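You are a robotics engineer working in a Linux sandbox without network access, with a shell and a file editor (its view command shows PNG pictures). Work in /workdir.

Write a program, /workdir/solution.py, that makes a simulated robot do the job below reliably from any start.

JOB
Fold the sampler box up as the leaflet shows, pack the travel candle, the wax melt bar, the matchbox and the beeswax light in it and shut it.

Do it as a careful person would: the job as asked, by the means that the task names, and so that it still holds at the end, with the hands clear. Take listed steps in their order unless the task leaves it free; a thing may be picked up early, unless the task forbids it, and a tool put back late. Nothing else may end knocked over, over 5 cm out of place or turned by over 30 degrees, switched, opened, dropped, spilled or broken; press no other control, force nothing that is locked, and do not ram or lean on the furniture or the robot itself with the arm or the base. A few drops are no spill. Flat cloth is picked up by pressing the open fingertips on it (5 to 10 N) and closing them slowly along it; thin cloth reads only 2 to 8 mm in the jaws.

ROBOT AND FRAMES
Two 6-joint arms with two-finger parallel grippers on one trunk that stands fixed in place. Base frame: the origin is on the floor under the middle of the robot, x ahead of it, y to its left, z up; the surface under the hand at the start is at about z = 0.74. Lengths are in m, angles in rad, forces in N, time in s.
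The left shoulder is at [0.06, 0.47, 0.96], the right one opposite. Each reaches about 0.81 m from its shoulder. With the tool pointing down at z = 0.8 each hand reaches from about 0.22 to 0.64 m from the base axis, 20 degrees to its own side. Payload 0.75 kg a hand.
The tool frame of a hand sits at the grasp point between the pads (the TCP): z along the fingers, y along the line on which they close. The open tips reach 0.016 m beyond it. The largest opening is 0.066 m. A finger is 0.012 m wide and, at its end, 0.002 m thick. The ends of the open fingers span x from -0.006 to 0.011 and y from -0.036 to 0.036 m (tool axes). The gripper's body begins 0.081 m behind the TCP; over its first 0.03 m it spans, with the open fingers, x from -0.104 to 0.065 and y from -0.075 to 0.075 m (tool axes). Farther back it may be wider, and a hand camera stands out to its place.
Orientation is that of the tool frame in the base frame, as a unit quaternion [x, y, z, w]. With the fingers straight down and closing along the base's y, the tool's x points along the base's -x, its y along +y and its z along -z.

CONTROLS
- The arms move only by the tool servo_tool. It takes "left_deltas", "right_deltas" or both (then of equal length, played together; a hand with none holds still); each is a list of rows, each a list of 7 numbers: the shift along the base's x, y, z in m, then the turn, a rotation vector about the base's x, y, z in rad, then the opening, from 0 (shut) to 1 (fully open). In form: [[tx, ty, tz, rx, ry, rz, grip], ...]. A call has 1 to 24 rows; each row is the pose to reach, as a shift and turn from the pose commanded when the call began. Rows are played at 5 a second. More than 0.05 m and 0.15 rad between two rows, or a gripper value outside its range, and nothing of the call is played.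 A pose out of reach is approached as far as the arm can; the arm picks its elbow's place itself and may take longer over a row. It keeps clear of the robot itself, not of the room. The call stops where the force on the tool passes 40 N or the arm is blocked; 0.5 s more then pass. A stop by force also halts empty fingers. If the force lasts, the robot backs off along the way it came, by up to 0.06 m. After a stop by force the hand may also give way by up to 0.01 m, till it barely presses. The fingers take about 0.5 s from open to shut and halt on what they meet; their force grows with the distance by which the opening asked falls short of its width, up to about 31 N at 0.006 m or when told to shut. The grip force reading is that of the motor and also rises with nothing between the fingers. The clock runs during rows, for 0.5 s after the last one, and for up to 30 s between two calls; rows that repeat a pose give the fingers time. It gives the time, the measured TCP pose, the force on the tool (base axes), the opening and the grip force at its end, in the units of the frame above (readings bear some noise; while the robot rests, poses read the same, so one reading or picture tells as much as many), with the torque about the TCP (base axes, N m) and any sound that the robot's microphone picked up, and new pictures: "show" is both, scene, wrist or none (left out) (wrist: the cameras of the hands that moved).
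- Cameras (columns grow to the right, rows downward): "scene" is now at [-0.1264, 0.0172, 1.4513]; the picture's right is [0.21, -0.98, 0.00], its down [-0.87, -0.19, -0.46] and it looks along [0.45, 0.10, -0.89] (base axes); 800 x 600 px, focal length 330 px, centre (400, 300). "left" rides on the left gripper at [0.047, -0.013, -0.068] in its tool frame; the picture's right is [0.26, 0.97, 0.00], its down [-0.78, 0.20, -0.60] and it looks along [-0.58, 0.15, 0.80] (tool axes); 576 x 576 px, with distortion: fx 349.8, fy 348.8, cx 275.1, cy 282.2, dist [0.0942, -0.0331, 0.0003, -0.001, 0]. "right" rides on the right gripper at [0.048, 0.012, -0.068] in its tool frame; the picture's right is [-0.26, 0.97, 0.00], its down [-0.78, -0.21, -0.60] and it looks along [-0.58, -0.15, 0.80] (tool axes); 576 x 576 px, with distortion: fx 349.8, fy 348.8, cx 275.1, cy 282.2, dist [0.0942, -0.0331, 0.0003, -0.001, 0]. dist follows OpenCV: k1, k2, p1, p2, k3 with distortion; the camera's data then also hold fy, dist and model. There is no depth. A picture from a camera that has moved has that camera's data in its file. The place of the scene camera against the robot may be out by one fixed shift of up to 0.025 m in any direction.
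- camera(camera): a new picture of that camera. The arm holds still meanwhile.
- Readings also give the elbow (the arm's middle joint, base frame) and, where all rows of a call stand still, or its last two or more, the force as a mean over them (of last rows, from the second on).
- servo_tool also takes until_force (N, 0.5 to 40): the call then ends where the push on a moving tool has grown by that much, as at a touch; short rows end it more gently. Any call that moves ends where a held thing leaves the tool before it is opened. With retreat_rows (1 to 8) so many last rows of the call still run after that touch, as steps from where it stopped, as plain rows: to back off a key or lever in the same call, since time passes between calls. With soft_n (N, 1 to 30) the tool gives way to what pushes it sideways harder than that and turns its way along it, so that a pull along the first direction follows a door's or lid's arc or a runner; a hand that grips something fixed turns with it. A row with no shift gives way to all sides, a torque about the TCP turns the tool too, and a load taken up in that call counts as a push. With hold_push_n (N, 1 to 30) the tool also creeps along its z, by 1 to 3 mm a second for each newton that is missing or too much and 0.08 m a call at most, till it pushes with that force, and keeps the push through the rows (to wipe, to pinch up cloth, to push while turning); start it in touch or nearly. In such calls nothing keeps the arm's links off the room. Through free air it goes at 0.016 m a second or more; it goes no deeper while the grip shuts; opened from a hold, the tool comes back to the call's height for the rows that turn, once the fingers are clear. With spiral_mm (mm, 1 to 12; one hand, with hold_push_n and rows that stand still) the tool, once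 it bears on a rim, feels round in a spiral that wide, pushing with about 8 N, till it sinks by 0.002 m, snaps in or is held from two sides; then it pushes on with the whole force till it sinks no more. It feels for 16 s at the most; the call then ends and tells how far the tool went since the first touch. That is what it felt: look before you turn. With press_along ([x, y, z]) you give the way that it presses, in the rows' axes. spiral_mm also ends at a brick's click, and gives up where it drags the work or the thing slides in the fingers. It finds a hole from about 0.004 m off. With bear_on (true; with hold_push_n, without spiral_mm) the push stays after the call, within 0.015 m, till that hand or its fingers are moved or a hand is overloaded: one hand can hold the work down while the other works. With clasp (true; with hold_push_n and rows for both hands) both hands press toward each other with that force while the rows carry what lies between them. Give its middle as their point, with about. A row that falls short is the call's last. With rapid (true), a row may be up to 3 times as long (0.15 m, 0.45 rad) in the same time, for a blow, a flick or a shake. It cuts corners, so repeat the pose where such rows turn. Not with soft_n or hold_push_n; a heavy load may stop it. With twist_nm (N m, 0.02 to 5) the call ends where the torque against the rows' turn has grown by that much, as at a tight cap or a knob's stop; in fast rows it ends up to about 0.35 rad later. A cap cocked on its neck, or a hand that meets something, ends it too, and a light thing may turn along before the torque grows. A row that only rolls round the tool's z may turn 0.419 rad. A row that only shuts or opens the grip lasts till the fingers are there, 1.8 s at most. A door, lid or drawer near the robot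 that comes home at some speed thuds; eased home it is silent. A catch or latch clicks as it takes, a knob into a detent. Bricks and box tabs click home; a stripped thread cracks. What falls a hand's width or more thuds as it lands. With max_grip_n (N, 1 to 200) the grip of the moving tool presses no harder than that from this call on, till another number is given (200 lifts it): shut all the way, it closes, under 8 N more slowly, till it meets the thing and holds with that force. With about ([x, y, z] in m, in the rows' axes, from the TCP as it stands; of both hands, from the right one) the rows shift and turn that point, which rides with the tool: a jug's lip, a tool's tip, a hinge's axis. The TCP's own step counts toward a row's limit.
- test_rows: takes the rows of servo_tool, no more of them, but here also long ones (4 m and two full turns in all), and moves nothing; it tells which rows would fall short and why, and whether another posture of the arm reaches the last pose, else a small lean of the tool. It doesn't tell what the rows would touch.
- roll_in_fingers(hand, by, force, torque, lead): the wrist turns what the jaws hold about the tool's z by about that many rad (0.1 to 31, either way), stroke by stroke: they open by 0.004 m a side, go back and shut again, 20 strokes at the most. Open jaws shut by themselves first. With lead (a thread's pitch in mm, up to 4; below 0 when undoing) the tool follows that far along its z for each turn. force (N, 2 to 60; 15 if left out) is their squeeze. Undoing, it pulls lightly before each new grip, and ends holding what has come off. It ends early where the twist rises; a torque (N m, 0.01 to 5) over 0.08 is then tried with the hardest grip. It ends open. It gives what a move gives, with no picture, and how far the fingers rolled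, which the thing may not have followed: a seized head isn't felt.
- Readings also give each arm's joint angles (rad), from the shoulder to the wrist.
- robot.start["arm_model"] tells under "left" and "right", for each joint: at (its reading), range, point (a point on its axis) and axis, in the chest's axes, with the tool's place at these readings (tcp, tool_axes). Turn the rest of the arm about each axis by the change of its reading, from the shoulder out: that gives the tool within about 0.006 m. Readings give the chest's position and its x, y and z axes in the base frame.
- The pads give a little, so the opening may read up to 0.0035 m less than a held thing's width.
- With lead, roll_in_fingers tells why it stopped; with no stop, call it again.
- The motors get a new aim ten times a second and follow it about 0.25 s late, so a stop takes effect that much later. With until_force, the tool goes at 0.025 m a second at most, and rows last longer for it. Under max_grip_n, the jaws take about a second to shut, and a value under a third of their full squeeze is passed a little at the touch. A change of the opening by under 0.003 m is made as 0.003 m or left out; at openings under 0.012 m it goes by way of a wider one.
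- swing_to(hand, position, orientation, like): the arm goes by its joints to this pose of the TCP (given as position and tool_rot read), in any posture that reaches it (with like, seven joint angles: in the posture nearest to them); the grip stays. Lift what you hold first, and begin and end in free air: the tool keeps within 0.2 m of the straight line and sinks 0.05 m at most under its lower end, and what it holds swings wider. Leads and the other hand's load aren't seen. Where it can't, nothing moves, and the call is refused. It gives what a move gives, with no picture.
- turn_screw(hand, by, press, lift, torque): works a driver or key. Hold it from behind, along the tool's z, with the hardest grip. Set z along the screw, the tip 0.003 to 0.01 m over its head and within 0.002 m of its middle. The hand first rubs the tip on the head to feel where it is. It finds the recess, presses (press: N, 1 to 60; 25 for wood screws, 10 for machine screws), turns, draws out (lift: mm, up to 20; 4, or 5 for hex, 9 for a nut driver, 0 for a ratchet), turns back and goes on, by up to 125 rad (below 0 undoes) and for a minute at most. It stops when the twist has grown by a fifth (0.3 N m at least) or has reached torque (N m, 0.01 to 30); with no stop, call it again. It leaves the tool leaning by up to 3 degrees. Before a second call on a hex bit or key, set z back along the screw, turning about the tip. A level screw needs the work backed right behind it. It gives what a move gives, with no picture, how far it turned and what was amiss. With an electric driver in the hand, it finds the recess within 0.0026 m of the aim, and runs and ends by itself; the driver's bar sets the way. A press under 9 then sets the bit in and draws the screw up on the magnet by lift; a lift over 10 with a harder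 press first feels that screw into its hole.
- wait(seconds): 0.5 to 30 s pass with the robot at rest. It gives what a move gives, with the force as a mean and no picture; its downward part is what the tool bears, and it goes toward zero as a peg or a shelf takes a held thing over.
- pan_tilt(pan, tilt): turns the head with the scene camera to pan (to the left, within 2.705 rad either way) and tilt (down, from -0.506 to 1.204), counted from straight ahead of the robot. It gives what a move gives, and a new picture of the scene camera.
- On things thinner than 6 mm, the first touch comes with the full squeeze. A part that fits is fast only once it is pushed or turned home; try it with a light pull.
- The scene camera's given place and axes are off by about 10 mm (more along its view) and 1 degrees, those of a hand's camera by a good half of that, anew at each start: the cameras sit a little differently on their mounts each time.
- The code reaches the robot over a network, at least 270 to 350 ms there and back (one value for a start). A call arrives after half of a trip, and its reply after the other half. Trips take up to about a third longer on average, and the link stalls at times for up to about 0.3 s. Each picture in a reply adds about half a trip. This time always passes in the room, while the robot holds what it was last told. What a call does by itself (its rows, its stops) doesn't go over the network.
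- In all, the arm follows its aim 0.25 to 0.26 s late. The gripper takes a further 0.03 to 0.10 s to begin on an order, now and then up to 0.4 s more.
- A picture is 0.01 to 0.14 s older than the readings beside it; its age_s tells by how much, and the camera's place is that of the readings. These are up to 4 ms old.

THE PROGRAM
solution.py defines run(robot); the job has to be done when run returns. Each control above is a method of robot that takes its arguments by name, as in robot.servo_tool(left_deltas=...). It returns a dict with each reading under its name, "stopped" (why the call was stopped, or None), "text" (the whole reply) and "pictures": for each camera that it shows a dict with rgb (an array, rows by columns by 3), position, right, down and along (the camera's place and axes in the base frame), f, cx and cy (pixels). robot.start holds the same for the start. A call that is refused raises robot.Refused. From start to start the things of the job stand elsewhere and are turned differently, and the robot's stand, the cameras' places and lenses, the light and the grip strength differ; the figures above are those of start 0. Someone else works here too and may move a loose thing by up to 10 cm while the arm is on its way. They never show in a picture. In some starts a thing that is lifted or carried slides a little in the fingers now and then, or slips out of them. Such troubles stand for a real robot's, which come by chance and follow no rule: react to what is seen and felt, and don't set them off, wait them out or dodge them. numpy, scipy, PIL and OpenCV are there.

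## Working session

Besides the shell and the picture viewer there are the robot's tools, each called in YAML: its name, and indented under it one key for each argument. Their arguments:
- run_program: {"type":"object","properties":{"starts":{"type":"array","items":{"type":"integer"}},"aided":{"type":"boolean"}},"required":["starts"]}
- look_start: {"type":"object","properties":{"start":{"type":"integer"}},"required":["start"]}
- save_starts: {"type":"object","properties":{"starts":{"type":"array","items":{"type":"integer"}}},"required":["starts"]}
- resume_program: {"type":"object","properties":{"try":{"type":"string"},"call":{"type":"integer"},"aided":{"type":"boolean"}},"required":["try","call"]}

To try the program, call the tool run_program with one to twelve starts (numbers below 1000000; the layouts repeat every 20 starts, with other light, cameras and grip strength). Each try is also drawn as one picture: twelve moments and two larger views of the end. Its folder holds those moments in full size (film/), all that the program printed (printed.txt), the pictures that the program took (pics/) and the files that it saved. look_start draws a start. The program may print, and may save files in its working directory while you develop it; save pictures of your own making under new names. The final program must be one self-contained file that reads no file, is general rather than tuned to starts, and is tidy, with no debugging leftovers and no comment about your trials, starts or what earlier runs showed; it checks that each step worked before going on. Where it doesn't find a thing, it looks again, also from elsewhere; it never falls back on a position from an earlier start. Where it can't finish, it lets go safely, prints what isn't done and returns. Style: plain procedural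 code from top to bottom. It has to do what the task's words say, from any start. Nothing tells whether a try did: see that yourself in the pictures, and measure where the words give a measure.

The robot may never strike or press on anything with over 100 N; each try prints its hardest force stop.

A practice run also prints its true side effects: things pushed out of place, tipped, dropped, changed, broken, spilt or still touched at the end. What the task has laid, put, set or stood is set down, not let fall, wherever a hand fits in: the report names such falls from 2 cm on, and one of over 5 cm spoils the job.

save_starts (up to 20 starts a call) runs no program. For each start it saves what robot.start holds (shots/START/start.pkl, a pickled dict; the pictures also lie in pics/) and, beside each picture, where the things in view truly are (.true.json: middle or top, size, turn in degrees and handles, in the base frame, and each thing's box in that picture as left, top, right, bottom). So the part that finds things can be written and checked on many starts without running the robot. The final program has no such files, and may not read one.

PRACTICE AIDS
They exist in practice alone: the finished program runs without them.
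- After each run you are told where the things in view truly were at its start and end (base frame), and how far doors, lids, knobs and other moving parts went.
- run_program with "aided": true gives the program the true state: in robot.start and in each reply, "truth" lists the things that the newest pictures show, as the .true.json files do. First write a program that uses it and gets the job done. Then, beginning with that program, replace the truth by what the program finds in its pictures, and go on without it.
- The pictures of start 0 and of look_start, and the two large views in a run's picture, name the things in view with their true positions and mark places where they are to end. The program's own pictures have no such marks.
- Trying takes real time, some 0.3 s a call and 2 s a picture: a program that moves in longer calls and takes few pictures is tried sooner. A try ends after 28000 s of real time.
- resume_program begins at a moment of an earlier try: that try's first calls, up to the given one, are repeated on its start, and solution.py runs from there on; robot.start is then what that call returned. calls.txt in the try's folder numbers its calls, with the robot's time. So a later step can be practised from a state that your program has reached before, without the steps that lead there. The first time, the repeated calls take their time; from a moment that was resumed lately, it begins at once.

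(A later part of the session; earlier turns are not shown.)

```bash
cd /workdir; sed -n 770,1228p dev/main.py
```

```text
def box_parts():
    """The panels as they are folded, in the box frame."""
    origin, axes = box_frame()
    return [(corners - origin) @ axes for corners in panel_corners(S["angles"])]


def find_box(view, guess, reach, turn_by):
    """The box's place and turn in a picture, and how well it matches."""
    parts = box_parts()
    place = locate(view, "box", parts, guess, reach, np.radians(np.arange(-turn_by, turn_by + 1, 4)), 0.006)[0]
    return locate(view, "box", parts, place, 0.02, np.radians(np.arange(-3, 3.1, 1)), 0.0025)


def look(hand, unknown=None, first=False):
    """Read the box with a hand's camera, searching the picture where it is not as expected; tells whether it was seen."""
    view, before = hand_view(hand), S["box"]
    if read_box(hand, view, unknown, first):
        return True
    S["box"] = find_box(view, before, 0.12, 16)[0]
    if read_box(hand, view, unknown, first):
        return True
    S["box"] = before
    return False


# Maps of the table have square cells about a point ahead of the robot.
MAP_CENTRE, MAP_HALF, MAP_STEP = np.array([0.5, 0.0]), 170, 0.004


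def on_map(layer, points):
    cells = np.clip(np.round((np.asarray(points)[..., :2] - MAP_CENTRE) / MAP_STEP).astype(int) + MAP_HALF, 0, 2 * MAP_HALF)
    return layer[cells[..., 0], cells[..., 1]]


def footprint(parts, places):
    """A map of what convex parts cover at some places."""
    return paint([(part @ rot(place[2] * UP).T)[:, :2] + place[:2] for place in places for part in parts], MAP_CENTRE, MAP_HALF, MAP_STEP)


def clearance(blocked):
    """A map of the distance to the nearest blocked cell."""
    return MAP_STEP * cv2.distanceTransform((blocked == 0).astype(np.uint8), cv2.DIST_L2, 5)


def map_room(view):
    """A map of the distance to the table's edges and to everything on it that has no part in the job."""
    ours = footprint(box_parts(), [S["box"]])
    for name, place in S["items"].items():
        ours |= footprint([ring(12, ITEMS[name]["radius"] + 0.012) @ np.eye(2, 3)], [place])
    bare = (flatten(view, likeness(view, "table"), MAP_CENTRE, MAP_HALF, MAP_STEP) > 0).astype(np.uint8)
    bare = cv2.morphologyEx(bare | cv2.dilate(ours, np.ones((5, 5))), cv2.MORPH_CLOSE, np.ones((3, 3)))
    return clearance(1 - bare)


# ---------------------------------------------------------------- moves in the box frame

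X, Y = np.array([1.0, 0.0, 0.0]), np.array([0.0, 1.0, 0.0])


def slant(toward_x, toward_y, camera_side):
    """Tool orientation with the fingers pointing down, leaning by so many degrees toward x and y."""
    return tool([np.tan(np.radians(toward_x)), np.tan(np.radians(toward_y)), -1], camera_side)


def lean(heading, degrees):
    """Tool orientation with both fingertips level, leaning toward a heading (degrees from x) and the camera on the other side."""
    way = np.array([np.cos(np.radians(heading)), np.sin(np.radians(heading)), 0])
    return tool(polar(way, degrees - 90), -way)


def tip_corners(opening):
    half = opening * OPENING / 2
    return np.array([(x, s * y, 0.016) for x in (-0.002, 0.0079) for y in (half, half + 0.0021) for s in (1, -1)])


def at(point, R, opening=0.0, lead=None):
    """Tool pose with the fingertips over a point of the box frame and their lowest corner at its height.

    With lead, the low corner that lies farthest that way takes the place of the tips' middle."""
    corners = tip_corners(opening) @ R.T
    offset = corners.mean(0) if lead is None else corners[(corners @ (lead - UP)).argmax()].copy()
    offset[2] = corners[:, 2].min()
    origin, axes = box_frame()
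    return origin + axes @ (point - offset), axes @ R


def frame(name, angles):
    """A panel's rotation and shift into the base frame once some hinges are turned."""
    return [part[NAMES.index(name)] for part in fold({**S["angles"], **angles})]


def spot(name, point, angles):
    """Where a point of the flat blank lies in the box frame once some hinges are turned."""
    (origin, axes), (R, t) = box_frame(), frame(name, angles)
    return (R @ point + t - origin) @ axes


def outward(name):
    """The way from a panel's hinge to its free edge in the flat blank."""
    return np.cross(UP, PANELS[name]["axis"])


def polar(out, degrees):
    a = np.radians(degrees)
    return out * np.cos(a) + UP * np.sin(a)


def swing(hand, a, b):
    """Poses on the straight way from a to b, with the wrist rolling the way that its range allows."""
    def upright(z):
        return rot(np.cross(-UP, z) / np.sinc(np.arccos(min(1.0, -z[2])) / np.pi))

    def heading(p, R):
        inward = bearing(p - shoulder(hand)) + np.pi
        return inward + wrap(bearing(upright(R[:, 2]).T @ R[:, 0]) - inward)

    first, last, path = heading(*a), heading(*b), []
    n = 1 + int(max(np.linalg.norm(b[0] - a[0]) / 0.03, np.hypot(last - first, np.linalg.norm(b[1][:, 2] - a[1][:, 2])) / 0.12))
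    for k in np.arange(1, n + 1) / n:
        R = upright(unit(a[1][:, 2] + k * (b[1][:, 2] - a[1][:, 2]))) @ rot((first + k * (last - first) - np.pi) * UP) @ DOWN
        path.append((a[0] + k * (b[0] - a[0]), R))
    return path


def travel(hand, where, opening=None, height=0.11):
    """Go to a pose by way of a height that clears the card."""
    start = goal(hand)
    over_start, over_end = [(np.r_[p[:2], max(p[2], TABLE + height)], R) for p, R in (start, where[:2])]
    rise = between(start, over_start) if over_start[0][2] - start[0][2] > 1e-3 else []
    rest = swing(hand, over_start, over_end) + (between(over_end, where) if over_end[0][2] - where[0][2] > 1e-3 else [])
    drive({hand: rise + [point + (S["grip"][hand] if opening is None else opening,) for point in rest]})


def push(hand, stroke, **options):
    """Play poses, each with the force (box frame) that the hand is to exert there; a holding hand pushes back."""
    axes = box_frame()[1]
    paths = {hand: [pushing(hand, where, axes @ force) for where, force in stroke]}
    for other, (held, down) in S["holding"].items():
        paths[other] = []
        for where, force in stroke:
            back = -0.65 * axes @ (force * [1, 1, 0])
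            paths[other].append(pushing(other, held, back - down * UP, np.cross(where[0] - held[0], back) * UP))
    drive(paths, touch=True, **options)


def watch(hand, point, R, unknown=None, opening=1.0, height=0.11):
    """Look at the box with the fingertips at a point of its frame, and from farther back where it is not seen."""
    before = S["box"]
    for back in (0.0, 0.04, 0.02):
        travel(hand, at(point - back * R[:, 2], R), opening, height)
        if look(hand, unknown):
            break
    else:
        raise Failed("the box is not seen")
    if np.linalg.norm(S["box"][:2] - before[:2]) > 0.03:
        raise Failed("the box has moved")


def hold(hand, point, R, force=14.0, opening=1.0):
    """Press a flat panel on the table with the fingertips."""
    watch(hand, point + 0.08 * UP, R, opening=opening)
    settle(hand, at(point + 0.004 * UP, R, opening))
    push(hand, [(at(point, R, opening), 0 * UP), (at(point, R, opening), -force * UP)])
    S["holding"] = {hand: (at(point, R, opening), force)}


def let_go(way=0.04 * UP):
    """Lift the holding hand off the card and draw it away (box frame)."""
    holding, S["holding"] = S["holding"], {}
    for hand in holding:
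        p, R = pose(hand)
        drive({hand: [(p, R), (p + 0.02 * UP, R), (p + box_frame()[1] @ way, R)]})


def withdraw(hand, way):
    """Take the push off a hand and draw it away (box frame)."""
    p, R = pose(hand)
    push(hand, [((p + box_frame()[1] @ way * share, R), 0 * UP) for share in (0, 0.4, 1)])
    anchor(hand, S["side"][hand])


def pad(point, R, opening, out):
    """Tool pose with the low corner of the outer finger's pad at a point of the box frame."""
    way = np.sign(R[:, 1] @ out) * R[:, 1]
    corner = R @ [0.0079 if R[2, 0] < 0 else -0.002, 0, 0.016] + way * opening * OPENING / 2
    origin, axes = box_frame()
    return origin + axes @ (point - corner), axes @ R, opening


def pry(hand, name, edge, R, end, over=20.0, narrow=0.5, squeeze=6.5):
    """Crease flat card: press a fingertip against a panel's cut edge and carry the edge up briskly by friction.

    End gives the angles that the hinges are to reach."""
    out, start = outward(name), {hinge: S["angles"].get(hinge, 0.0) for hinge in end}
    height = spot(name, edge, {})[2]

    def tip(share, gap=0.0, above=0.0):
        angles = {hinge: start[hinge] + share * (end[hinge] - start[hinge]) for hinge in end}
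        slope = sum(angles.values())
        turned = np.interp(slope, (12, 50), (0, over))
        bite = np.interp(slope, (55, 90), (np.clip(height, 0, 0.008), 0.016))
        point = spot(name, edge, angles) - bite * polar(out, 82 + turned) + gap * out + above * UP
        where = pad(point, turn(PANELS[name]["axis"], turned) @ R, np.interp(slope, (40, 70), (1, narrow)), out)
        return where, -np.interp(slope, (32, 70), (squeeze, 2)) * out

    down = 6 * UP * (height < 0.008)
    travel(hand, tip(0, 0.007, 0.02)[0][:2], 1, 0.11)
    settle(hand, tip(0, 0.007, 0.004)[0][:2])
    stroke = [(tip(0, 0.007)[0], 0 * UP)]
    stroke += [(tip(0, gap)[0], -share * squeeze * out - down) for gap, share in ((0.007, 0), (0.004, 0.2), (0, 0.6), (0, 1))]
    push(hand, stroke)
    if down.any():
        p, R1 = pose(hand)
        error = (p + tip_corners(1) @ R1.T)[:, 2].min() - TABLE
        S["shift"][hand] = S["shift"][hand] - min(error, 0.004) * (error > -0.0045) * UP
    rows = 2 + int(np.linalg.norm(spot(name, edge, end) - spot(name, edge, {})) / (0.012 if height < 0.004 else 0.005))
    stroke = [(tip(0)[0], -squeeze * out - 0.4 * down)] + [tip(share) for share in np.linspace(0, 1, rows + 1)[1:] ** 1.4]
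    push(hand, stroke)
    withdraw(hand, 0.05 * UP + 0.015 * out)


def sweep(hand, name, edge, R, end, press=2.0, dwell=6.0):
    """Push a lifted panel over with the shut fingers and keep it there till the crease has set."""
    out, start = outward(name), S["angles"][name]
    face = 111.5 - np.degrees(np.arctan2(-R[:, 2] @ out, -R[2, 2]))

    def tip(angle, gap=0.0):
        point = spot(name, edge, {name: angle}) - np.interp(angle, (60, 100), (0.016, 0.01)) * polar(out, max(angle, face)) + gap * out
        return at(np.r_[point[:2], max(point[2], 0.002)], R, 0, -out)

    travel(hand, tip(start, 0.012), 0, 0.08)
    settle(hand, tip(start, 0.005), 0.002)
    stroke = [(tip(angle), 1.5 * k * polar(out, angle + 90)) for k, angle in zip(np.linspace(0, 1, 12), np.linspace(start, end, 12))]
    push(hand, stroke + [(tip(end), stroke[-1][1] - k * press * UP) for k in (0.3, 0.6, 1)])
    call("wait", seconds=dwell)
    push(hand, [(tip(end), 0 * UP), (tip(end - 15), 0 * UP)])
    withdraw(hand, 0.06 * polar(out, 55))


def swing_ear(hand, name, end):
    """Take an ear of a raised side between the fingers and turn it inward about its hinge."""
    s, start = name[1], S["angles"].get(name, 0.0)
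    along, rest = -1 if name[0] == "front ear" else 1, S["angles"]["side", s]

    def grip(angle, wall=89.0, height=0.0):
        (R, t), (R1, _) = [frame(name, {name: turned, ("side", s): wall}) for turned in (angle, max(angle, -15))]
        return R @ [s * (0.126 + height), along * (EAR_Y + 0.04), CARD / 2] + t, tool(-s * R1[:, 0], along * R1[:, 1])

    travel(hand, grip(start, rest, 0.035), 0.4, 0.085)
    settle(hand, grip(start, rest, 0.03), 0.0015)
    stroke, start = [grip(start, rest, 0.015), grip(start, rest)], max(start, -15)
    drive({hand: stroke + [grip(start, rest), grip(start, rest) + (0,), grip(start), grip(start)]}, touch=True, max_grip_n=10)
    push(hand, [(grip(angle), 0 * UP) for angle in np.linspace(start, end, 21)])
    call("wait", seconds=3)
    back = 0.6 * end - 2
    push(hand, [(grip(angle), 0 * UP) for angle in np.linspace(end, back, 6)])
    drive({hand: [grip(back) + (0.3,)] * 3 + [grip(back, height=z) for z in (0.025, 0.05)]}, max_grip_n=200)


def way_to(target):
    """The shift and turn from the box's place to another."""
    return np.r_[target[:2] - S["box"][:2], wrap(target[2] - S["box"][2])]


def shares(change):
    return np.linspace(0, 1, 3 + int(np.abs(change * [1, 1, 0.2]).max() / 0.012))[1:]


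def drag(contacts, target, force=6.0):
    """Slide the blank to a place on the table under the fingertips of both hands, given as point and orientation."""
    held = {}
    for hand, (point, R) in contacts.items():
        watch(hand, point + 0.09 * UP, R)
        settle(hand, at(point + 0.004 * UP, R, 1), 0.002)
        held[hand] = at(point, R, 1)
        push(hand, [(held[hand], -share * force * UP) for share in (0, 1, 1)])
    first, start, sent = np.array([pose(hand)[0] for hand in HANDS]), S["box"], np.zeros(3)

    def moved(p, R, change):
        middle, turned = start * [1, 1, 0], rot(change[2] * UP)
        return middle + change * [1, 1, 0] + turned @ (p - middle), turned @ R

    for _ in range(3):
        change = way_to(target)
        drive({hand: [pushing(hand, moved(*held[hand], sent + share * change), -force * UP) for share in shares(change)]
               for hand in HANDS}, touch=True)
        sent, now = sent + change, np.array([pose(hand)[0] for hand in HANDS])
        yaw = wrap(bearing(now[1] - now[0]) - bearing(first[1] - first[0]))
        S["box"] = np.r_[now.mean(0)[:2] - rot(yaw * UP)[:2, :2] @ (first.mean(0)[:2] - start[:2]), start[2] + yaw]
        if np.abs(way_to(target) * [1, 1, 0.2]).max() < 0.004:
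            break
    drive({hand: [(p + z * UP, R) for z in (0, 0.03, 0.06)] for hand, (p, R) in zip(HANDS, map(pose, HANDS))})


def raise_front(hand):
    """Push the lifted strip upright with the shut fingers and fold its end over the ears."""
    front, top = S["angles"]["front"], S["angles"].get("top", 0.0) + S["angles"].get("inner", 0.0)

    def behind(reach, front, top, inner=0.0, gap=0.002):
        point = spot("inner", np.array([0, -0.1376 - reach, -gap]), {"front": front, "top": top, "inner": inner})
        return pad(point, slant(0, np.interp(front + top, (90, 170), (50, 15)), S["near"] * X), 0, -Y)

    travel(hand, behind(0.055, front, top, gap=0.025)[:2], 0)
    settle(hand, behind(0.04, front, top, gap=0.018)[:2], 0.002)
    stroke = [(behind(0.028, front, top, gap=0.012), 0 * UP)]
    for share in np.linspace(0, 1, 8):
        angles = front + share * (90 - front), top + min(8, 40 * share)
        stroke.append((behind(0.026 - 0.01 * share, *angles), 2.5 * polar(-Y, sum(angles) + 90)))
    push(hand, stroke)
    push(hand, [(behind(np.interp(angle, (30, 90), (0.016, 0.022)), 90, angle), 2 * Y + 3 * polar(Y, -angle)) for angle in np.linspace(top + 8, 90, 6)])
    push(hand, [(behind(0.024 + 0.00025 * inner, 90, 97, inner), 2.5 * Y - 5 * UP) for inner in (5, 15, 25, 35, 45)])
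    call("wait", seconds=3)
    withdraw(hand, mm(0, -30, 55))


def roll(hand):
    """Hold the front wall up with one finger and bring the inner wall down against the ears with the other."""
    start = S["angles"]["front"]

    def behind(front, gap=0.0):
        return pad(spot("front", np.array([0, 0.015 - WALL_TOP, -gap]), {"front": front}), slant(0, 50, S["near"] * X), 1, -Y)

    def astride(lean_by, y, z):
        angle = np.radians(lean_by)
        width = (y + 0.083) / np.cos(angle) if lean_by >= 0 else (y + 0.083) * np.cos(angle) + (z - 0.051) * np.sin(angle)
        return pad(np.array([0, y, z]), slant(0, lean_by, S["near"] * X), max(0, width / OPENING), Y)

    def go(keys, force, **options):
        push(hand, [(astride(lean_by, y / 1000, z / 1000), force) for lean_by, y, z in keys], **options)

    travel(hand, behind(start, 0.015)[:2], 1)
    settle(hand, behind(start, 0.008)[:2], 0.002)
    push(hand, [(behind(front), 4 * k * Y) for k, front in zip(np.linspace(0, 1, 7), np.linspace(start, 90, 7))])
    go([(42, -40, 66), (33, -37, 54), (24, -36, 43)], 3 * Y - UP)
    go([(14, -39, 32), (6, -42, 21)], 2 * Y - 2 * UP)
    go([(6, -42, 21)], -2 * UP)
    let_go(mm(0, 60, 90))
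    go([(-2, -45, 12), (-6, -48, 6)], -3 * UP)
    go([(-6, -48, 6)] * 2, 0 * UP)
    go([(-6, -56, 7), (-6, -64, 8)], 0 * UP)
    go([(-6, -72, 8), (-5, -80, 8), (-5, -83, 8), (-5, -83, 8)], 0 * UP)
    go([(-2, -83, 7), (2, -83, 6), (2, -83, 6)], -6 * UP)
    go([(2, -83, 6)] * 5, -8 * UP, max_grip_n=5)
    p, R = pose(hand)
    push(hand, [((p, R, opening), 0 * UP) for opening in (0.2, 0.25, 0.3, 0.3)], max_grip_n=200)
    withdraw(hand, 0.07 * UP)


def seat(hand):
    """Press the rolled wall down so that its tabs are fully home."""
    R = slant(0, 0, -Y)
    travel(hand, at(mm(0, -76, 70), R), 0)
    settle(hand, at(mm(0, -76, 58), R))
    push(hand, [(at(mm(0, -76, 52), R), -force * UP) for force in (0, 4, 8, 12, 12, 12)])
    withdraw(hand, 0.04 * UP)


def fork(name, point, angles, camera_side, back=0.0):
    """Tool pose with a point of a panel between the pads and the fingers pointing at its hinge."""
    (R, t), out = frame(name, angles), outward(name)
    return R @ (point + back * out + CARD / 2 * UP) + t, tool(-R @ out, box_frame()[1] @ camera_side)


def clamp(hand, name, point, camera_side, tilt=0.0, force=0.0):
    """Grip a standing wall from above, leaning along it, and bear down on it."""
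    p, R = fork(name, point, {}, camera_side)
    R = turn(R[:, 1], tilt) @ R
    travel(hand, (p + 0.045 * UP, R), 0.5)
    settle(hand, (p + 0.036 * UP, R), 0.0015)
    drive({hand: [(p + z * UP, R) for z in (0.02, 0.01, 0)]})
    shut_fingers(hand, 22)
    if force:
        push(hand, [((p, R), -share * force * UP) for share in (0, 0.5, 1)])
        S["holding"] = {hand: ((p, R), force)}


def unclamp(hand):
    S["holding"] = {}
    p, R = pose(hand)
    drive({hand: [(p, R)] + [(p, R, 0.45)] * 3 + [(p + z * R[:, 2] / R[2, 2], R) for z in (0.02, 0.045)]}, max_grip_n=200)


def carry(hand, name, point, camera_side, target):
    """Grip a standing wall from above and slide the box to a place on the table."""
    clamp(hand, name, point, camera_side)
    start, change, path = S["box"], way_to(target), []
    for share in shares(change):
        S["box"] = start + share * change
        path.append(fork(name, point, {}, camera_side))
    drive({hand: path})
    unclamp(hand)


def lift_lid(hand, end=66.0):
    """Take the lid by its flap and bend the back wall up, pulling so that the lid stays straight."""
    start, flap = S["angles"].get("back", 0.0), S["angles"]["flap"]

    def grip(angle, back=0.0):
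        angles = {"back": angle, "flap": flap}
        return fork("flap", np.array([0, 0.308, 0]), angles, S["near"] * X, back)

    travel(hand, grip(start, 0.04), 0.5)
    settle(hand, grip(start, 0.034), 0.0015)
    drive({hand: [grip(start, 0.02), grip(start, 0.01), grip(start)]})
    shut_fingers(hand, 15)
    push(hand, [(grip(angle), min(2.5, angle / 2) * polar(Y, angle)) for angle in np.linspace(start, end, 14)])
    call("wait", seconds=3)
    rest = 0.5 * end
    push(hand, [(grip(angle), 0 * UP) for angle in np.linspace(end, rest, 6)])
    drive({hand: [grip(rest) + (0.5,)] * 3 + [grip(rest, 0.025), grip(rest, 0.05)]}, max_grip_n=200)


def lid_tip(angle, gap=0.0):
    """Pose of the shut fingers behind the lid's end, for the sum of the back wall's and the lid's angles."""
    angles = {"back": min(angle, 89.0), "lid": max(angle - 89.0, 0.0)}
    R = slant(0, np.interp(angle, (70, 160), (-55, -38)), Y)
    face = 110.0 - np.degrees(np.arctan2(-R[1, 2], -R[2, 2]))
    point = spot("lid", np.array([0, FLAP_Y, 0]), angles) - np.interp(angle, (120, 170), (0.035, 0.045)) * polar(Y, max(angle, face)) + gap * Y
    return at(point, R, 0, -Y)


# ---------------------------------------------------------------- the things to pack

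# Where each thing goes: how far from the box's middle away from the robot and to its left.
SLOTS = {"wax melt bar": (0.031, -0.031), "matchbox": (-0.042, 0.033), "travel candle": (-0.042, -0.024), "beeswax light": (0.040, 0.029)}
GRASP_Z, CARRY_Z = 0.021, 0.081


def side_of(hand):
    return 1 if hand == "left" else -1


def hand_for(name):
    return "left" if S["items"][name][1] > 0.03 else "right"


def park(*hands, height=0.146):
    for hand in hands:
        k = side_of(hand)
        travel(hand, (np.array([0.41, 0.27 * k, TABLE + height]), slant(0, -10 * k, Y * k)), 1, height - 0.036)


def make_way(*hands):
    """Park those of some hands that are over the middle of the table."""
    park(*[hand for hand in hands if goal(hand)[0][1] * side_of(hand) < 0.25])


def step_aside():
    """Raise both hands out of the scene camera's way."""
    paths = {}
    for hand in HANDS:
        p, R = goal(hand)
        above = (np.r_[p[:2], max(p[2], TABLE + 0.13)], R)
        paths[hand] = between((p, R), above) + swing(hand, above, (np.array([0.33, 0.44 * side_of(hand), TABLE + 0.27]), DOWN))
    drive(paths)
```

```bash
cd /workdir; sed -n 1228,1760p dev/main.py
```

```text
def survey(view, names):
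    """Find things on the table, first in a view of the scene camera and then with the head turned to either side."""
    missing = list(names)
    for pan in (None, -0.45, 0.45, 0.0):
        if pan is not None:
            call("pan_tilt", pan=pan, tilt=HEAD_TILT)
            view = scene_view()
        for name in list(missing):
            place = find_item(view, name, np.r_[MAP_CENTRE, 0], 0.62)
            if place is not None:
                S["items"][name] = place
                missing.remove(name)
        if pan is None and not missing:
            return
    if missing:
        raise Failed(f"the {missing[0]} is not seen")


def grasps(hand, name, place):
    """Ways to take a thing, the handiest first: tool orientation, width, and the turn that it is off by."""
    centre, options = np.r_[place[:2], TABLE + GRASP_Z], []
    others = [(S["items"][other][:2], ITEMS[other]["radius"]) for other in S["items"] if other != name]
    inward, pivot = unit(np.r_[shoulder(hand)[:2] - place[:2], 0]), S["arm"][hand]["point"][1]
    for (angle, width), skew, flip in product(ITEMS[name]["grips"], (0, 12, -12, 24, -24), (0, 180)):
        if skew and width > 0.045:
            continue
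        level = turn(UP, np.degrees(place[2]) + angle + skew + flip - 90) @ DOWN
        tips = [centre[:2] + s * (width / 2 + 0.012) * level[:2, 1] for s in (1, -1)]
        cost = abs(skew) / 6 + 0.4 * (1 - level[:, 0] @ inward) + 3 * (width > ITEMS[name]["grips"][0][1])
        cost += 6 * sum(np.linalg.norm(tip - other) < radius + 0.006 for tip in tips for other, radius in others)
        for tilt, sideways in product((0, 12, -12, 24, -24, 35, -35), (0, 10, -10)):
            R = level @ turn(Y, tilt) @ turn(X, sideways)
            if np.linalg.norm(centre - 0.2 * R[:, 2] - pivot) < 0.59:
                body = centre + np.array([[-0.14, 0, -0.12], [0, 0.09, -0.09], [0, -0.09, -0.09], [0.075, 0, -0.09]]) @ R.T
                crowded = ((body[:, 0] > 0.58) & (on_map(S["room"], body) < 0.01)).sum()
                options.append((cost + abs(tilt) / 8 + abs(sideways) / 2 + 5 * crowded, R, width, skew))
    return [option[1:] for option in sorted(options, key=lambda option: option[0])]


def choose_grasp(hand, name, place):
    """The handiest grasp that the arm reaches without straightening its wrist."""
    start, centre = goal(hand), np.r_[place[:2], TABLE + GRASP_Z]
    for grasp in grasps(hand, name, place)[:25]:
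        above = (centre - 0.1 * grasp[0][:, 2], grasp[0])
        try:
            steps = plan(hand, swing(hand, start, above) + between(above, (centre, grasp[0])))
        except Failed:
            continue
        if min(abs(step[1][4]) for step in steps[-5:]) > 0.2:
            return grasp
    raise Failed(f"the {name} is out of reach")


def spy(hand, name, reach):
    """Look for a thing near where it was with a hand's camera; tells how far off it is, or None."""
    last = S["items"][name]
    place = find_item(hand_view(hand), name, last, reach)
    if place is None:
        return None
    place[2] = last[2] + wrap(place[2] - last[2], np.radians(ITEMS[name]["period"])) * (ITEMS[name]["period"] > 1)
    S["items"][name] = place
    return np.linalg.norm((place - last) * [1, 1, 0.03])


def holds(hand, width):
    return abs(S["reply"][hand + "_width"] + 0.0015 - width) < 0.006


def pick(hand, name):
    """Close in on a thing by sight and grip it."""
    height = 0.1
    for _ in range(6):
        R, width, skew = choose_grasp(hand, name, S["items"][name])
        centre = np.r_[S["items"][name][:2], TABLE + GRASP_Z]
        if height > 0.05:
            travel(hand, (centre - height * R[:, 2], R), 1)
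        else:
            drive({hand: swing(hand, goal(hand), (centre - height * R[:, 2], R))})
        off = spy(hand, name, 0.14 if height > 0.05 else 0.03)
        if off is None and height > 0.05:
            raise Failed(f"the {name} is not where it was")
        if off is not None and height < 0.05 and off < 0.012:
            break
        height = 0.1 if off is None or off > 0.04 else 0.04
    else:
        raise Failed(f"the {name} is not seen clearly")
    centre = np.r_[S["items"][name][:2], TABLE + GRASP_Z + 0.012 * abs(R[2, 1])]
    settle(hand, (centre - 0.036 * R[:, 2], R), 0.002)
    opening = min(1.0, (width + (0.012 if skew else 0.022)) / OPENING)
    drive({hand: [(centre - back * R[:, 2], R, opening) for back in (0.036, 0.024, 0.012, 0, 0)]})
    shut_fingers(hand, 14)
    if not holds(hand, width):
        raise Failed(f"the {name} is not gripped")
    S["load"] = dict(hand=hand, name=name, R=R, width=width)


def release(hand, wider):
    """Open the fingers a little where they are and lift them clear."""
    (p, R), opening = pose(hand), min(1.0, (S["reply"][hand + "_width"] + wider) / OPENING)
    drive({hand: [(p, R, opening)] * 3 + [(p + z * UP, R) for z in (0.015, 0.035, 0.06) if p[2] < TABLE + 0.2]}, max_grip_n=200)


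def check_load():
    if not holds(S["load"]["hand"], S["load"]["width"]):
        name, S["load"] = S["load"]["name"], None
        raise Failed(f"the {name} has slipped from the fingers")


def set_down(p, R):
    """Lower the held thing till it stands, and let go of it."""
    hand, name = S["load"]["hand"], S["load"]["name"]
    drive({hand: between(goal(hand), (p + 0.012 * UP, R), 0.02)}, touch=True)
    drive({hand: [(p + z * UP, R) for z in (0.012, 0.006, 0.001, -0.004, -0.004)]}, touch=True)
    check_load()
    if pose(hand)[0][2] > p[2] + 0.009:
        raise Failed(f"something is in the {name}'s way")
    S["load"], S["items"][name] = None, np.r_[p[:2], S["items"][name][2]]
    release(hand, 0.0105)


def free_spot(hand, name, nearest, farthest):
    """The next place where a thing is in nothing's way, within some distances from a hand's shoulder."""
    spots = np.array(list(product(np.arange(0.28, 0.62, 0.01), side_of(hand) * np.arange(0.1, 0.66, 0.01))))
    gaps = [on_map(S["room"], spots) + 0.01, on_map(S["busy"], spots) - 0.005]
    gaps += [np.linalg.norm(spots - place[:2], axis=1) - ITEMS[other]["radius"] - 0.005 for other, place in S["items"].items() if other != name]
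    tight = np.maximum(0.025 + ITEMS[name]["radius"] - np.array(gaps), 0).sum(0)
    reach = np.linalg.norm(spots - shoulder(hand)[:2], axis=1)
    awkward = np.abs(reach - np.clip(reach, nearest, farthest))
    return spots[(np.linalg.norm(spots - S["items"][name][:2], axis=1) + 30 * (tight + awkward)).argmin()]


def put_aside():
    """Stand the held thing on a free spot, turned so that it is easy to take again."""
    hand, name, R = S["load"]["hand"], S["load"]["name"], S["load"]["R"]
    leaning = R[2, 2] > -0.995
    p = np.r_[free_spot(hand, name, *((0.55, 0.575) if leaning else (0.28, 0.55))), TABLE + GRASP_Z + 0.012 * abs(R[2, 1])]
    away, facing = p - shoulder(hand), R[:, 2] if leaning else -R[:, 0]
    change = bearing(away) - bearing(facing)
    R = rot(change * UP) @ R
    S["items"][name][2] += change
    height = CARRY_Z if S["angles"] else 0.055
    travel(hand, (np.r_[p[:2], TABLE + height], R), None, height)
    set_down(p, R)


def slot(name, height):
    """The tool's pose over a thing's place in the box."""
    origin, axes = box_frame()
    return origin + axes @ [-S["near"] * SLOTS[name][0], -S["near"] * SLOTS[name][1], height], axes @ slant(0, 0, S["near"] * X)


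def is_packed(name):
    origin, axes = box_frame()
    return np.all(np.abs((S["items"][name][:2] - origin[:2]) @ axes[:2, :2]) < (0.073, 0.063))


# ---------------------------------------------------------------- the job

HEAD_TILT, TRIES = 1.0, 4
# Where the box stands for each part of the work: ahead of the robot, and toward the hand at its front wall.
SIDES_AT, FRONT_AT, WINGS_AT, PACKING_AT = (0.415, 0.075), (0.415, -0.025), (0.405, 0.135), (0.39, 0.0)


def roles():
    """The hand at the front wall, the hand at the lid, and the way along the box's x toward the robot."""
    return HANDS[S["near"] < 0], HANDS[S["near"] > 0], S["near"]


def station(place):
    return np.array([place[0], place[1] * S["near"], np.pi * (S["near"] > 0)])


def angle_of(name):
    return S["angles"].get(name, 0.0)


def scene_box():
    """A view of the scene camera with the hands out of its way, and the box's place in it."""
    step_aside()
    for _ in range(2):
        view = scene_view()
        place, score = find_box(view, S["box"], 0.15, 40) if S["angles"] else find_box(view, np.array([0.43, 0, 0]), 0.3, 180)
        if score > 0.4:
            return view, place
    raise Failed("the box is not seen")


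def find_blank():
    """Find the flat blank, and set both hands and the scene camera right by it."""
    S["scene"] = np.zeros(6)
    call("pan_tilt", pan=0.0, tilt=HEAD_TILT)
    S["box"] = first = scene_box()[1]
    S["near"] = 1 if np.cos(first[2]) < 0 else -1
    seen = []
    for hand, way in zip(roles(), (-1, 1)):
        for height in (0.145, 0.11, 0.18):
            p, R = at(np.array([0, way * 0.195, height]), slant(0, 0, way * Y))
            away = (p - shoulder(hand)) * [1, 1, 0]
            travel(hand, (p - unit(away) * max(np.linalg.norm(away) - 0.54, 0), R), 1)
            if look(hand, first=True):
                break
        else:
            raise Failed(f"the {hand} camera does not show the blank")
        origin, axes = box_frame()
        seen.append(((pose(hand)[0] - origin) @ axes, pose(hand)[0], S["box"][2]))
    view, second = scene_box()
    if np.abs((second - first) * [1, 1, 0.2]).max() > 0.012:
        raise Failed("the blank has moved")
    local, measured, yaws = [np.array(part) for part in zip(*seen)]
    yaw = bearing(measured[1] - measured[0]) - bearing(local[1] - local[0])
    offsets = (measured - local @ rot(yaw * UP).T) * [1, 1, 0]
    S["box"] = np.r_[offsets.mean(0)[:2], yaw]
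    for hand, offset, own_yaw in zip(roles(), offsets, yaws):
        S["shift"][hand] = S["shift"][hand] + offsets.mean(0) - offset
        S["twist"][hand] = rot(wrap(yaw - own_yaw) * UP) @ S["twist"][hand]
    S["scene"] = fit_box(view, {}, {}, np.r_[0, 0, 0, S["box"][:2] - second[:2], 0], (0.01, 0.01, 0.07, 0.02, 0.02, 0.015), (8, 6, 4, 3, 2, 2))[0]
    view = corrected(view, S["scene"])
    survey(view, ITEMS)
    S["room"] = map_room(view)
    change = way_to(station(SIDES_AT))
    S["busy"] = clearance(footprint(box_parts(), [S["box"] + share * change for share in shares(change)] + [station(FRONT_AT)]))


def clear_away(name):
    """Move a thing aside where it lies in the way of the folding."""
    if on_map(S["busy"], S["items"][name]) < ITEMS[name]["radius"] + 0.012:
        hand = hand_for(name)
        pick(hand, name)
        put_aside()
        if spy(hand, name, 0.05) is None:
            raise Failed(f"the {name} is not where it was put")


def bring(place):
    """Slide the box to where the next step is within reach of both hands."""
    (f, b, n), target = roles(), station(place)
    for near_enough in (0.011, 0.011, 0.014, 0.018, 0.022):
        if angle_of("inner") > 75:
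            hand, point, R = f, mm(75 * n, -70, 135), slant(0, 0, n * X)
        elif angle_of(("side", n)) > 75:
            hand, point, R = b, mm(50 * n, 90, 115), slant(0, -5, Y)
        else:
            hand, point, R = f, mm(0, -120, 90), slant(0, 10, -Y)
        make_way(b if hand == f else f)
        watch(hand, point, R)
        if np.abs(way_to(target) * [1, 1, 0.2]).max() < near_enough:
            return
        if angle_of("inner") > 75:
            carry(f, "front", mm(0, -112, 0), n * X, target)
        elif angle_of(("side", n)) > 75:
            carry(b, ("side", n), mm(124 * n, 40, 0), Y, target)
        else:
            drag({b: (mm(0, 200, 2.8), slant(0, -10, Y)), f: (mm(0, -120, 2.8), R)}, target)
    raise Failed("the box does not slide to its place")


def crease(hand, name, edge, R, view, end=80.0, over=20.0):
    """Pry a flat panel up till it stays high enough for a finger to get behind it."""
    for _ in range(7):
        watch(hand, *view, unknown={name: (0, 110)})
        if angle_of(name) >= 28:
            return
        pry(hand, name, edge, R, {name: end}, over, 0.5, 8.5 if angle_of(name) < 4 else 6.5)
    raise Failed(f"the panel {name} does not lift")


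def bend(hand, name, edge, R, view, wanted, end, press, ear=None):
    """Bend a creased panel over, farther and harder each time, till it springs back no more than to the wanted angle."""
    for more in (0, 4, 8):
        if angle_of(name) < wanted:
            sweep(hand, name, edge, R, end + more, press * (1 + more / 16), 4)
            watch(hand, *view, unknown={name: (20, 120), **({ear: (-45, 0)} if ear else {})})
    if angle_of(name) < wanted - 4:
        raise Failed(f"the panel {name} does not stay up")


def raise_sides():
    f, b, n = roles()
    near, near_edge, near_R = ("side", n), mm(136 * n, 25, 0), slant(-8 * n, -18, Y)
    far, far_edge, far_R = ("side", -n), mm(-136 * n, -15, 0), slant(8 * n, 25, -Y)
    near_view, far_view = (mm(105 * n, 100, 80), near_R), (mm(-105 * n, -90, 80), far_R)
    bring(SIDES_AT)
    if angle_of(far) < 28:
        park(f)
        hold(b, mm(30 * n, 35, 2.8), lean(90 + 10 * n, -28), 13)
        crease(f, far, far_edge, far_R, far_view)
        park(f)
        let_go()
    if angle_of(near) < 78:
        park(b)
        hold(f, mm(-45 * n, -12, 2.8), lean(270, -33), 12)
        crease(b, near, near_edge, near_R, near_view)
        bend(b, near, near_edge, near_R, near_view, 82, 143, 14, ("back ear", n))
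        S["angles"]["front ear", n] = angle_of(("back ear", n))
        park(b)
        let_go()
    park(f)
    hold(b, mm(30 * n, 35, 2.8), lean(90 + 10 * n, -28), 10)
    crease(f, far, far_edge, far_R, far_view)
    bend(f, far, far_edge, slant(0, 25, -Y), far_view, 82, 143, 11, ("front ear", -n))
    S["angles"]["back ear", -n] = angle_of(("front ear", -n))
    park(f)
    let_go()
    park(b)


def fold_ears(end):
    f, b, n = roles()
    hand, holder, way = (f, b, -1) if end == "front" else (b, f, 1)
    ears = [(end + " ear", s) for s in (n, -n)]
    view = mm(0, 135 * way, 115), slant(0, 0, way * Y)
    bring(SIDES_AT if end == "front" else FRONT_AT)
    park(hand)
    hold(holder, mm(0, 190 if end == "front" else -160, 2.8), lean(90 * way, 20), 10)
    watch(hand, *view, unknown={ear: (-50, 110) for ear in ears})
    for ear in ears:
        for angle in (152, 158, 162):
            if angle_of(ear) < 79:
                swing_ear(hand, ear, angle)
                watch(hand, *view, unknown={ear: (0, 110)})
        if angle_of(ear) < 74:
            raise Failed(f"the {end} ears do not stay in")
    park(hand)
    let_go()
    park(holder)


def roll_front():
    f, b, n = roles()
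    edge, R = mm(0, -185.8, 0), slant(0, 8, n * X)
    view = mm(83 * n, -135, 100), slant(-15 * n, 0, n * X)
    bring(FRONT_AT)
    park(f)
    hold(b, mm(0, 35, 2.8), lean(90, -34), 13, 0.35)
    for _ in range(8):
        watch(f, *view, unknown={"front": (0, 90), "top": (0, 90), "inner": (0, 18)})
        if angle_of("front") > 38 and angle_of("top") + angle_of("inner") > 52:
            break
        if angle_of("front") > 15:
            raise_front(f)
        else:
            pry(f, "inner", edge, R, dict(front=60, top=16, inner=10), 0, 1, 6.5 if spot("inner", edge, {})[2] < 0.005 else 5.5)
    else:
        raise Failed("the front wall does not come up")
    S["clicks"] = 0
    roll(f)
    park(b)
    if not S["clicks"]:
        raise Failed("the inner wall's tabs have not clicked home")
    S["angles"].update(front=90.0, top=88.0, inner=91.0)
    watch(f, mm(0, -76, 110), slant(0, 0, -Y))
    seat(f)


def fold_wings():
    f, b, n = roles()
    bring(WINGS_AT)
    if angle_of(("wing", n)) < 88:
        park(f)
        hold(b, mm(-45 * n, 235, 2.8), lean(90, -30), 14)
        edge, R = mm(123.3 * n, 205, 0), slant(-8 * n, 20, -Y)
        view = mm(95 * n, 130, 90), R
        crease(f, ("wing", n), edge, R, view)
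        bend(f, ("wing", n), edge, R, view, 88, 156, 1)
        park(f)
        let_go()
    park(b)
    hold(f, mm(30 * n, 195, 2.8), lean(270, -32), 15, 0.6)
    edge, view = mm(-10 * n, 324.9, 0), (mm(-20 * n, 370, 80), slant(0, -25, Y))
    crease(b, "flap", edge, slant(0, -10, n * X), view, 70, 0)
    bend(b, "flap", edge, slant(0, -30, n * X), view, 58, 112, 0)
    edge, R = mm(-123.3 * n, 235, 0), slant(8 * n, -25, Y)
    view = mm(-95 * n, 310, 80), R
    crease(b, ("wing", -n), edge, R, view)
    bend(b, ("wing", -n), edge, slant(0, -28, Y), view, 88, 150, 1)
    park(b)
    let_go()
    park(f)


def pack(name):
    if is_packed(name):
        return
    hand = hand_for(name)
    bring(PACKING_AT)
    make_way(*HANDS)
    for _ in range(3):
        pick(hand, name)
        if S["load"]["R"][2, 2] < -0.995 and S["load"]["width"] == ITEMS[name]["grips"][0][1]:
            break
        put_aside()
    else:
        raise Failed(f"the {name} cannot be taken upright")
    travel(hand, slot(name, CARRY_Z), None, CARRY_Z)
    check_load()
    if not look(hand):
        raise Failed("the box is not seen")
    settle(hand, slot(name, CARRY_Z), 0.002)
    set_down(*slot(name, CARD + GRASP_Z))
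    if spy(hand, name, 0.04) is None or not is_packed(name):
        raise Failed(f"the {name} is not seen in the box")


def raise_lid():
    f, b, n = roles()
    view = mm(115 * n, 220, 175), slant(-15 * n, -10, n * X)
    bring(PACKING_AT)
    for _ in range(3):
        park(f)
        watch(b, *view, unknown={"back": (0, 90), "lid": (0, 60)}, height=0.19)
        if spot("lid", mm(0, 283.5, 0), {})[2] > 0.035:
            return
        watch(f, mm(60 * n, -20, 120), slant(0, 20, Y))
        clamp(f, ("side", n), mm(128 * n, 30, 0), Y, 30, 10)
        watch(b, mm(30 * n, 300, 120), slant(-15 * n, -10, n * X), unknown={"flap": (30, 110)})
        lift_lid(b)
        unclamp(f)
    raise Failed("the lid does not come up")


def lower_lid():
    f, b, n = roles()
    start = angle_of("back") + 0.75 * angle_of("lid")
    watch(f, mm(60 * n, -80, 120), slant(0, 20, Y))
    clamp(f, ("side", n), mm(128 * n, -45, 0), Y, 40, 10)
    travel(b, lid_tip(start, 0.06), 0, 0.19)
    settle(b, lid_tip(start, 0.01), 0.003)
    push(b, [(lid_tip(angle), polar(Y, angle + 90)) for angle in np.linspace(start, 115, 20)])
    unclamp(f)
    park(f)
    push(b, [(lid_tip(angle), polar(Y, angle + 90)) for angle in np.linspace(115, 166, 14)])
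    call("wait", seconds=3)
    push(b, [(lid_tip(angle), 0 * UP) for angle in np.linspace(166, 135, 8)])
    withdraw(b, mm(0, 70, 30))
    S["angles"].update(back=87.0, lid=65.0)


def see_flap():
    """Look at the lowered lid from the front; tells the sum of its angles and whether the flap is behind the front wall."""
    watch(roles()[0], mm(0, -145, 90), lean(90, 42), unknown={"lid": (30, 95), "flap": (30, 110)}, height=0.13)
    end = spot("flap", mm(0, 324.9, 0), {})
    return angle_of("back") + angle_of("lid"), end[1] > -0.078 and end[2] < 0.05


def tuck_flap():
    f, b, n = roles()
    R = lean(90, 42)

    def tip(total, flap, gap=0.0):
        point = spot("flap", np.array([0, FLAP_Y + 0.02, -gap]), {"lid": total - angle_of("back"), "flap": flap})
        return at(point - 0.0066 * UP, R, 0.5, Y)

    if see_flap()[1]:
        return
    watch(b, mm(0, 140, 110), lean(-90, 30), opening=0.6, height=0.13)
    travel(b, at(mm(0, 110, 25), lean(-90, 30), 0.6, -Y), 0.6)
    push(b, [(at(mm(0, y, 25), lean(-90, 30), 0.6, -Y), 0 * UP) for y in (100, 92, 86, 82, 80, 80)])
    total, flap = see_flap()[0], angle_of("flap")
    travel(f, tip(total, flap, 0.025), 0.5, 0.09)
    settle(f, tip(total, flap, 0.008), 0.002)
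    keys = np.array([(total, flap), (min(total, 156) / 2 + 78, 92), (162, 104), (169, 104)])
    steps = np.vstack([np.linspace(a, b, 4, endpoint=False) for a, b in zip(keys, keys[1:])] + [keys[-1:]] * 2)
    push(f, [(tip(*step), min(k / 2, 1.5) * Y) for k, step in enumerate(steps)])
    withdraw(f, mm(0, -40, 12))
    withdraw(b, mm(0, 40, 30))
    park(b)
    if not see_flap()[1]:
        raise Failed("the flap is not behind the front wall")


def press_lid():
    f, R = roles()[0], lean(90, 15)
    travel(f, at(mm(0, -55, 110), R, 0.6), 0.6, 0.13)
    push(f, [(at(mm(0, -55, z), R, 0.6), -force * UP) for z, force in ((100, 0), (88, 0), (76, 1), (64, 2), (52, 3), (52, 6), (52, 6))])
    call("wait", seconds=2)
    withdraw(f, 0.06 * UP)
    S["angles"].update(back=90.0, lid=90.0, flap=90.0)
    watch(f, mm(0, -145, 90), lean(90, 42), unknown={"lid": (60, 95)}, height=0.13)
    if angle_of("back") + angle_of("lid") < 176:
        raise Failed("the lid stays ajar")


def recover():
    """Put down what is held, take both hands off the box and find everything again."""
    S["holding"] = {}
    if S["load"] and holds(S["load"]["hand"], S["load"]["width"]):
        drive({S["load"]["hand"]: [pose(S["load"]["hand"])]})
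        put_aside()
    S["load"] = None
    for hand in HANDS:
        release(hand, 0.014)
    if "room" in S:
        view, S["box"] = scene_box()
        survey(view, [name for name in ITEMS if name not in S["items"] or not is_packed(name)])


def attempt(robot, step, *arguments):
    """Do a step, starting it afresh where it fails; tells whether it got done."""
    for tries in range(TRIES):
        try:
            if tries:
                recover()
            step(*arguments)
            return True
        except (Failed, robot.Refused) as trouble:
            print(f"{step.__name__.replace('_', ' ')}: {trouble}")
    return False


STEPS = [("finding the blank and the things", find_blank),
         *[(f"moving the {name} out of the way", clear_away, name) for name in SLOTS],
         ("raising the sides", raise_sides),
         ("folding in the front ears", fold_ears, "front"),
         ("folding in the back ears", fold_ears, "back"),
         ("rolling the front wall", roll_front),
         ("folding the lid's wings and flap", fold_wings),
         *[(f"packing the {name}", pack, name) for name in SLOTS],
         ("raising the lid", raise_lid),
         ("lowering the lid", lower_lid),
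         ("tucking in the flap", tuck_flap),
         ("pressing the lid shut", press_lid)]


def run(robot):
    begin(robot)
    for index, (_, *step) in enumerate(STEPS):
        if not attempt(robot, *step):
            attempt(robot, recover)
            print("Not done:", ", ".join(entry[0] for entry in STEPS[index:]))
            return
    attempt(robot, step_aside)
    print("The box is folded, packed and shut.")
```

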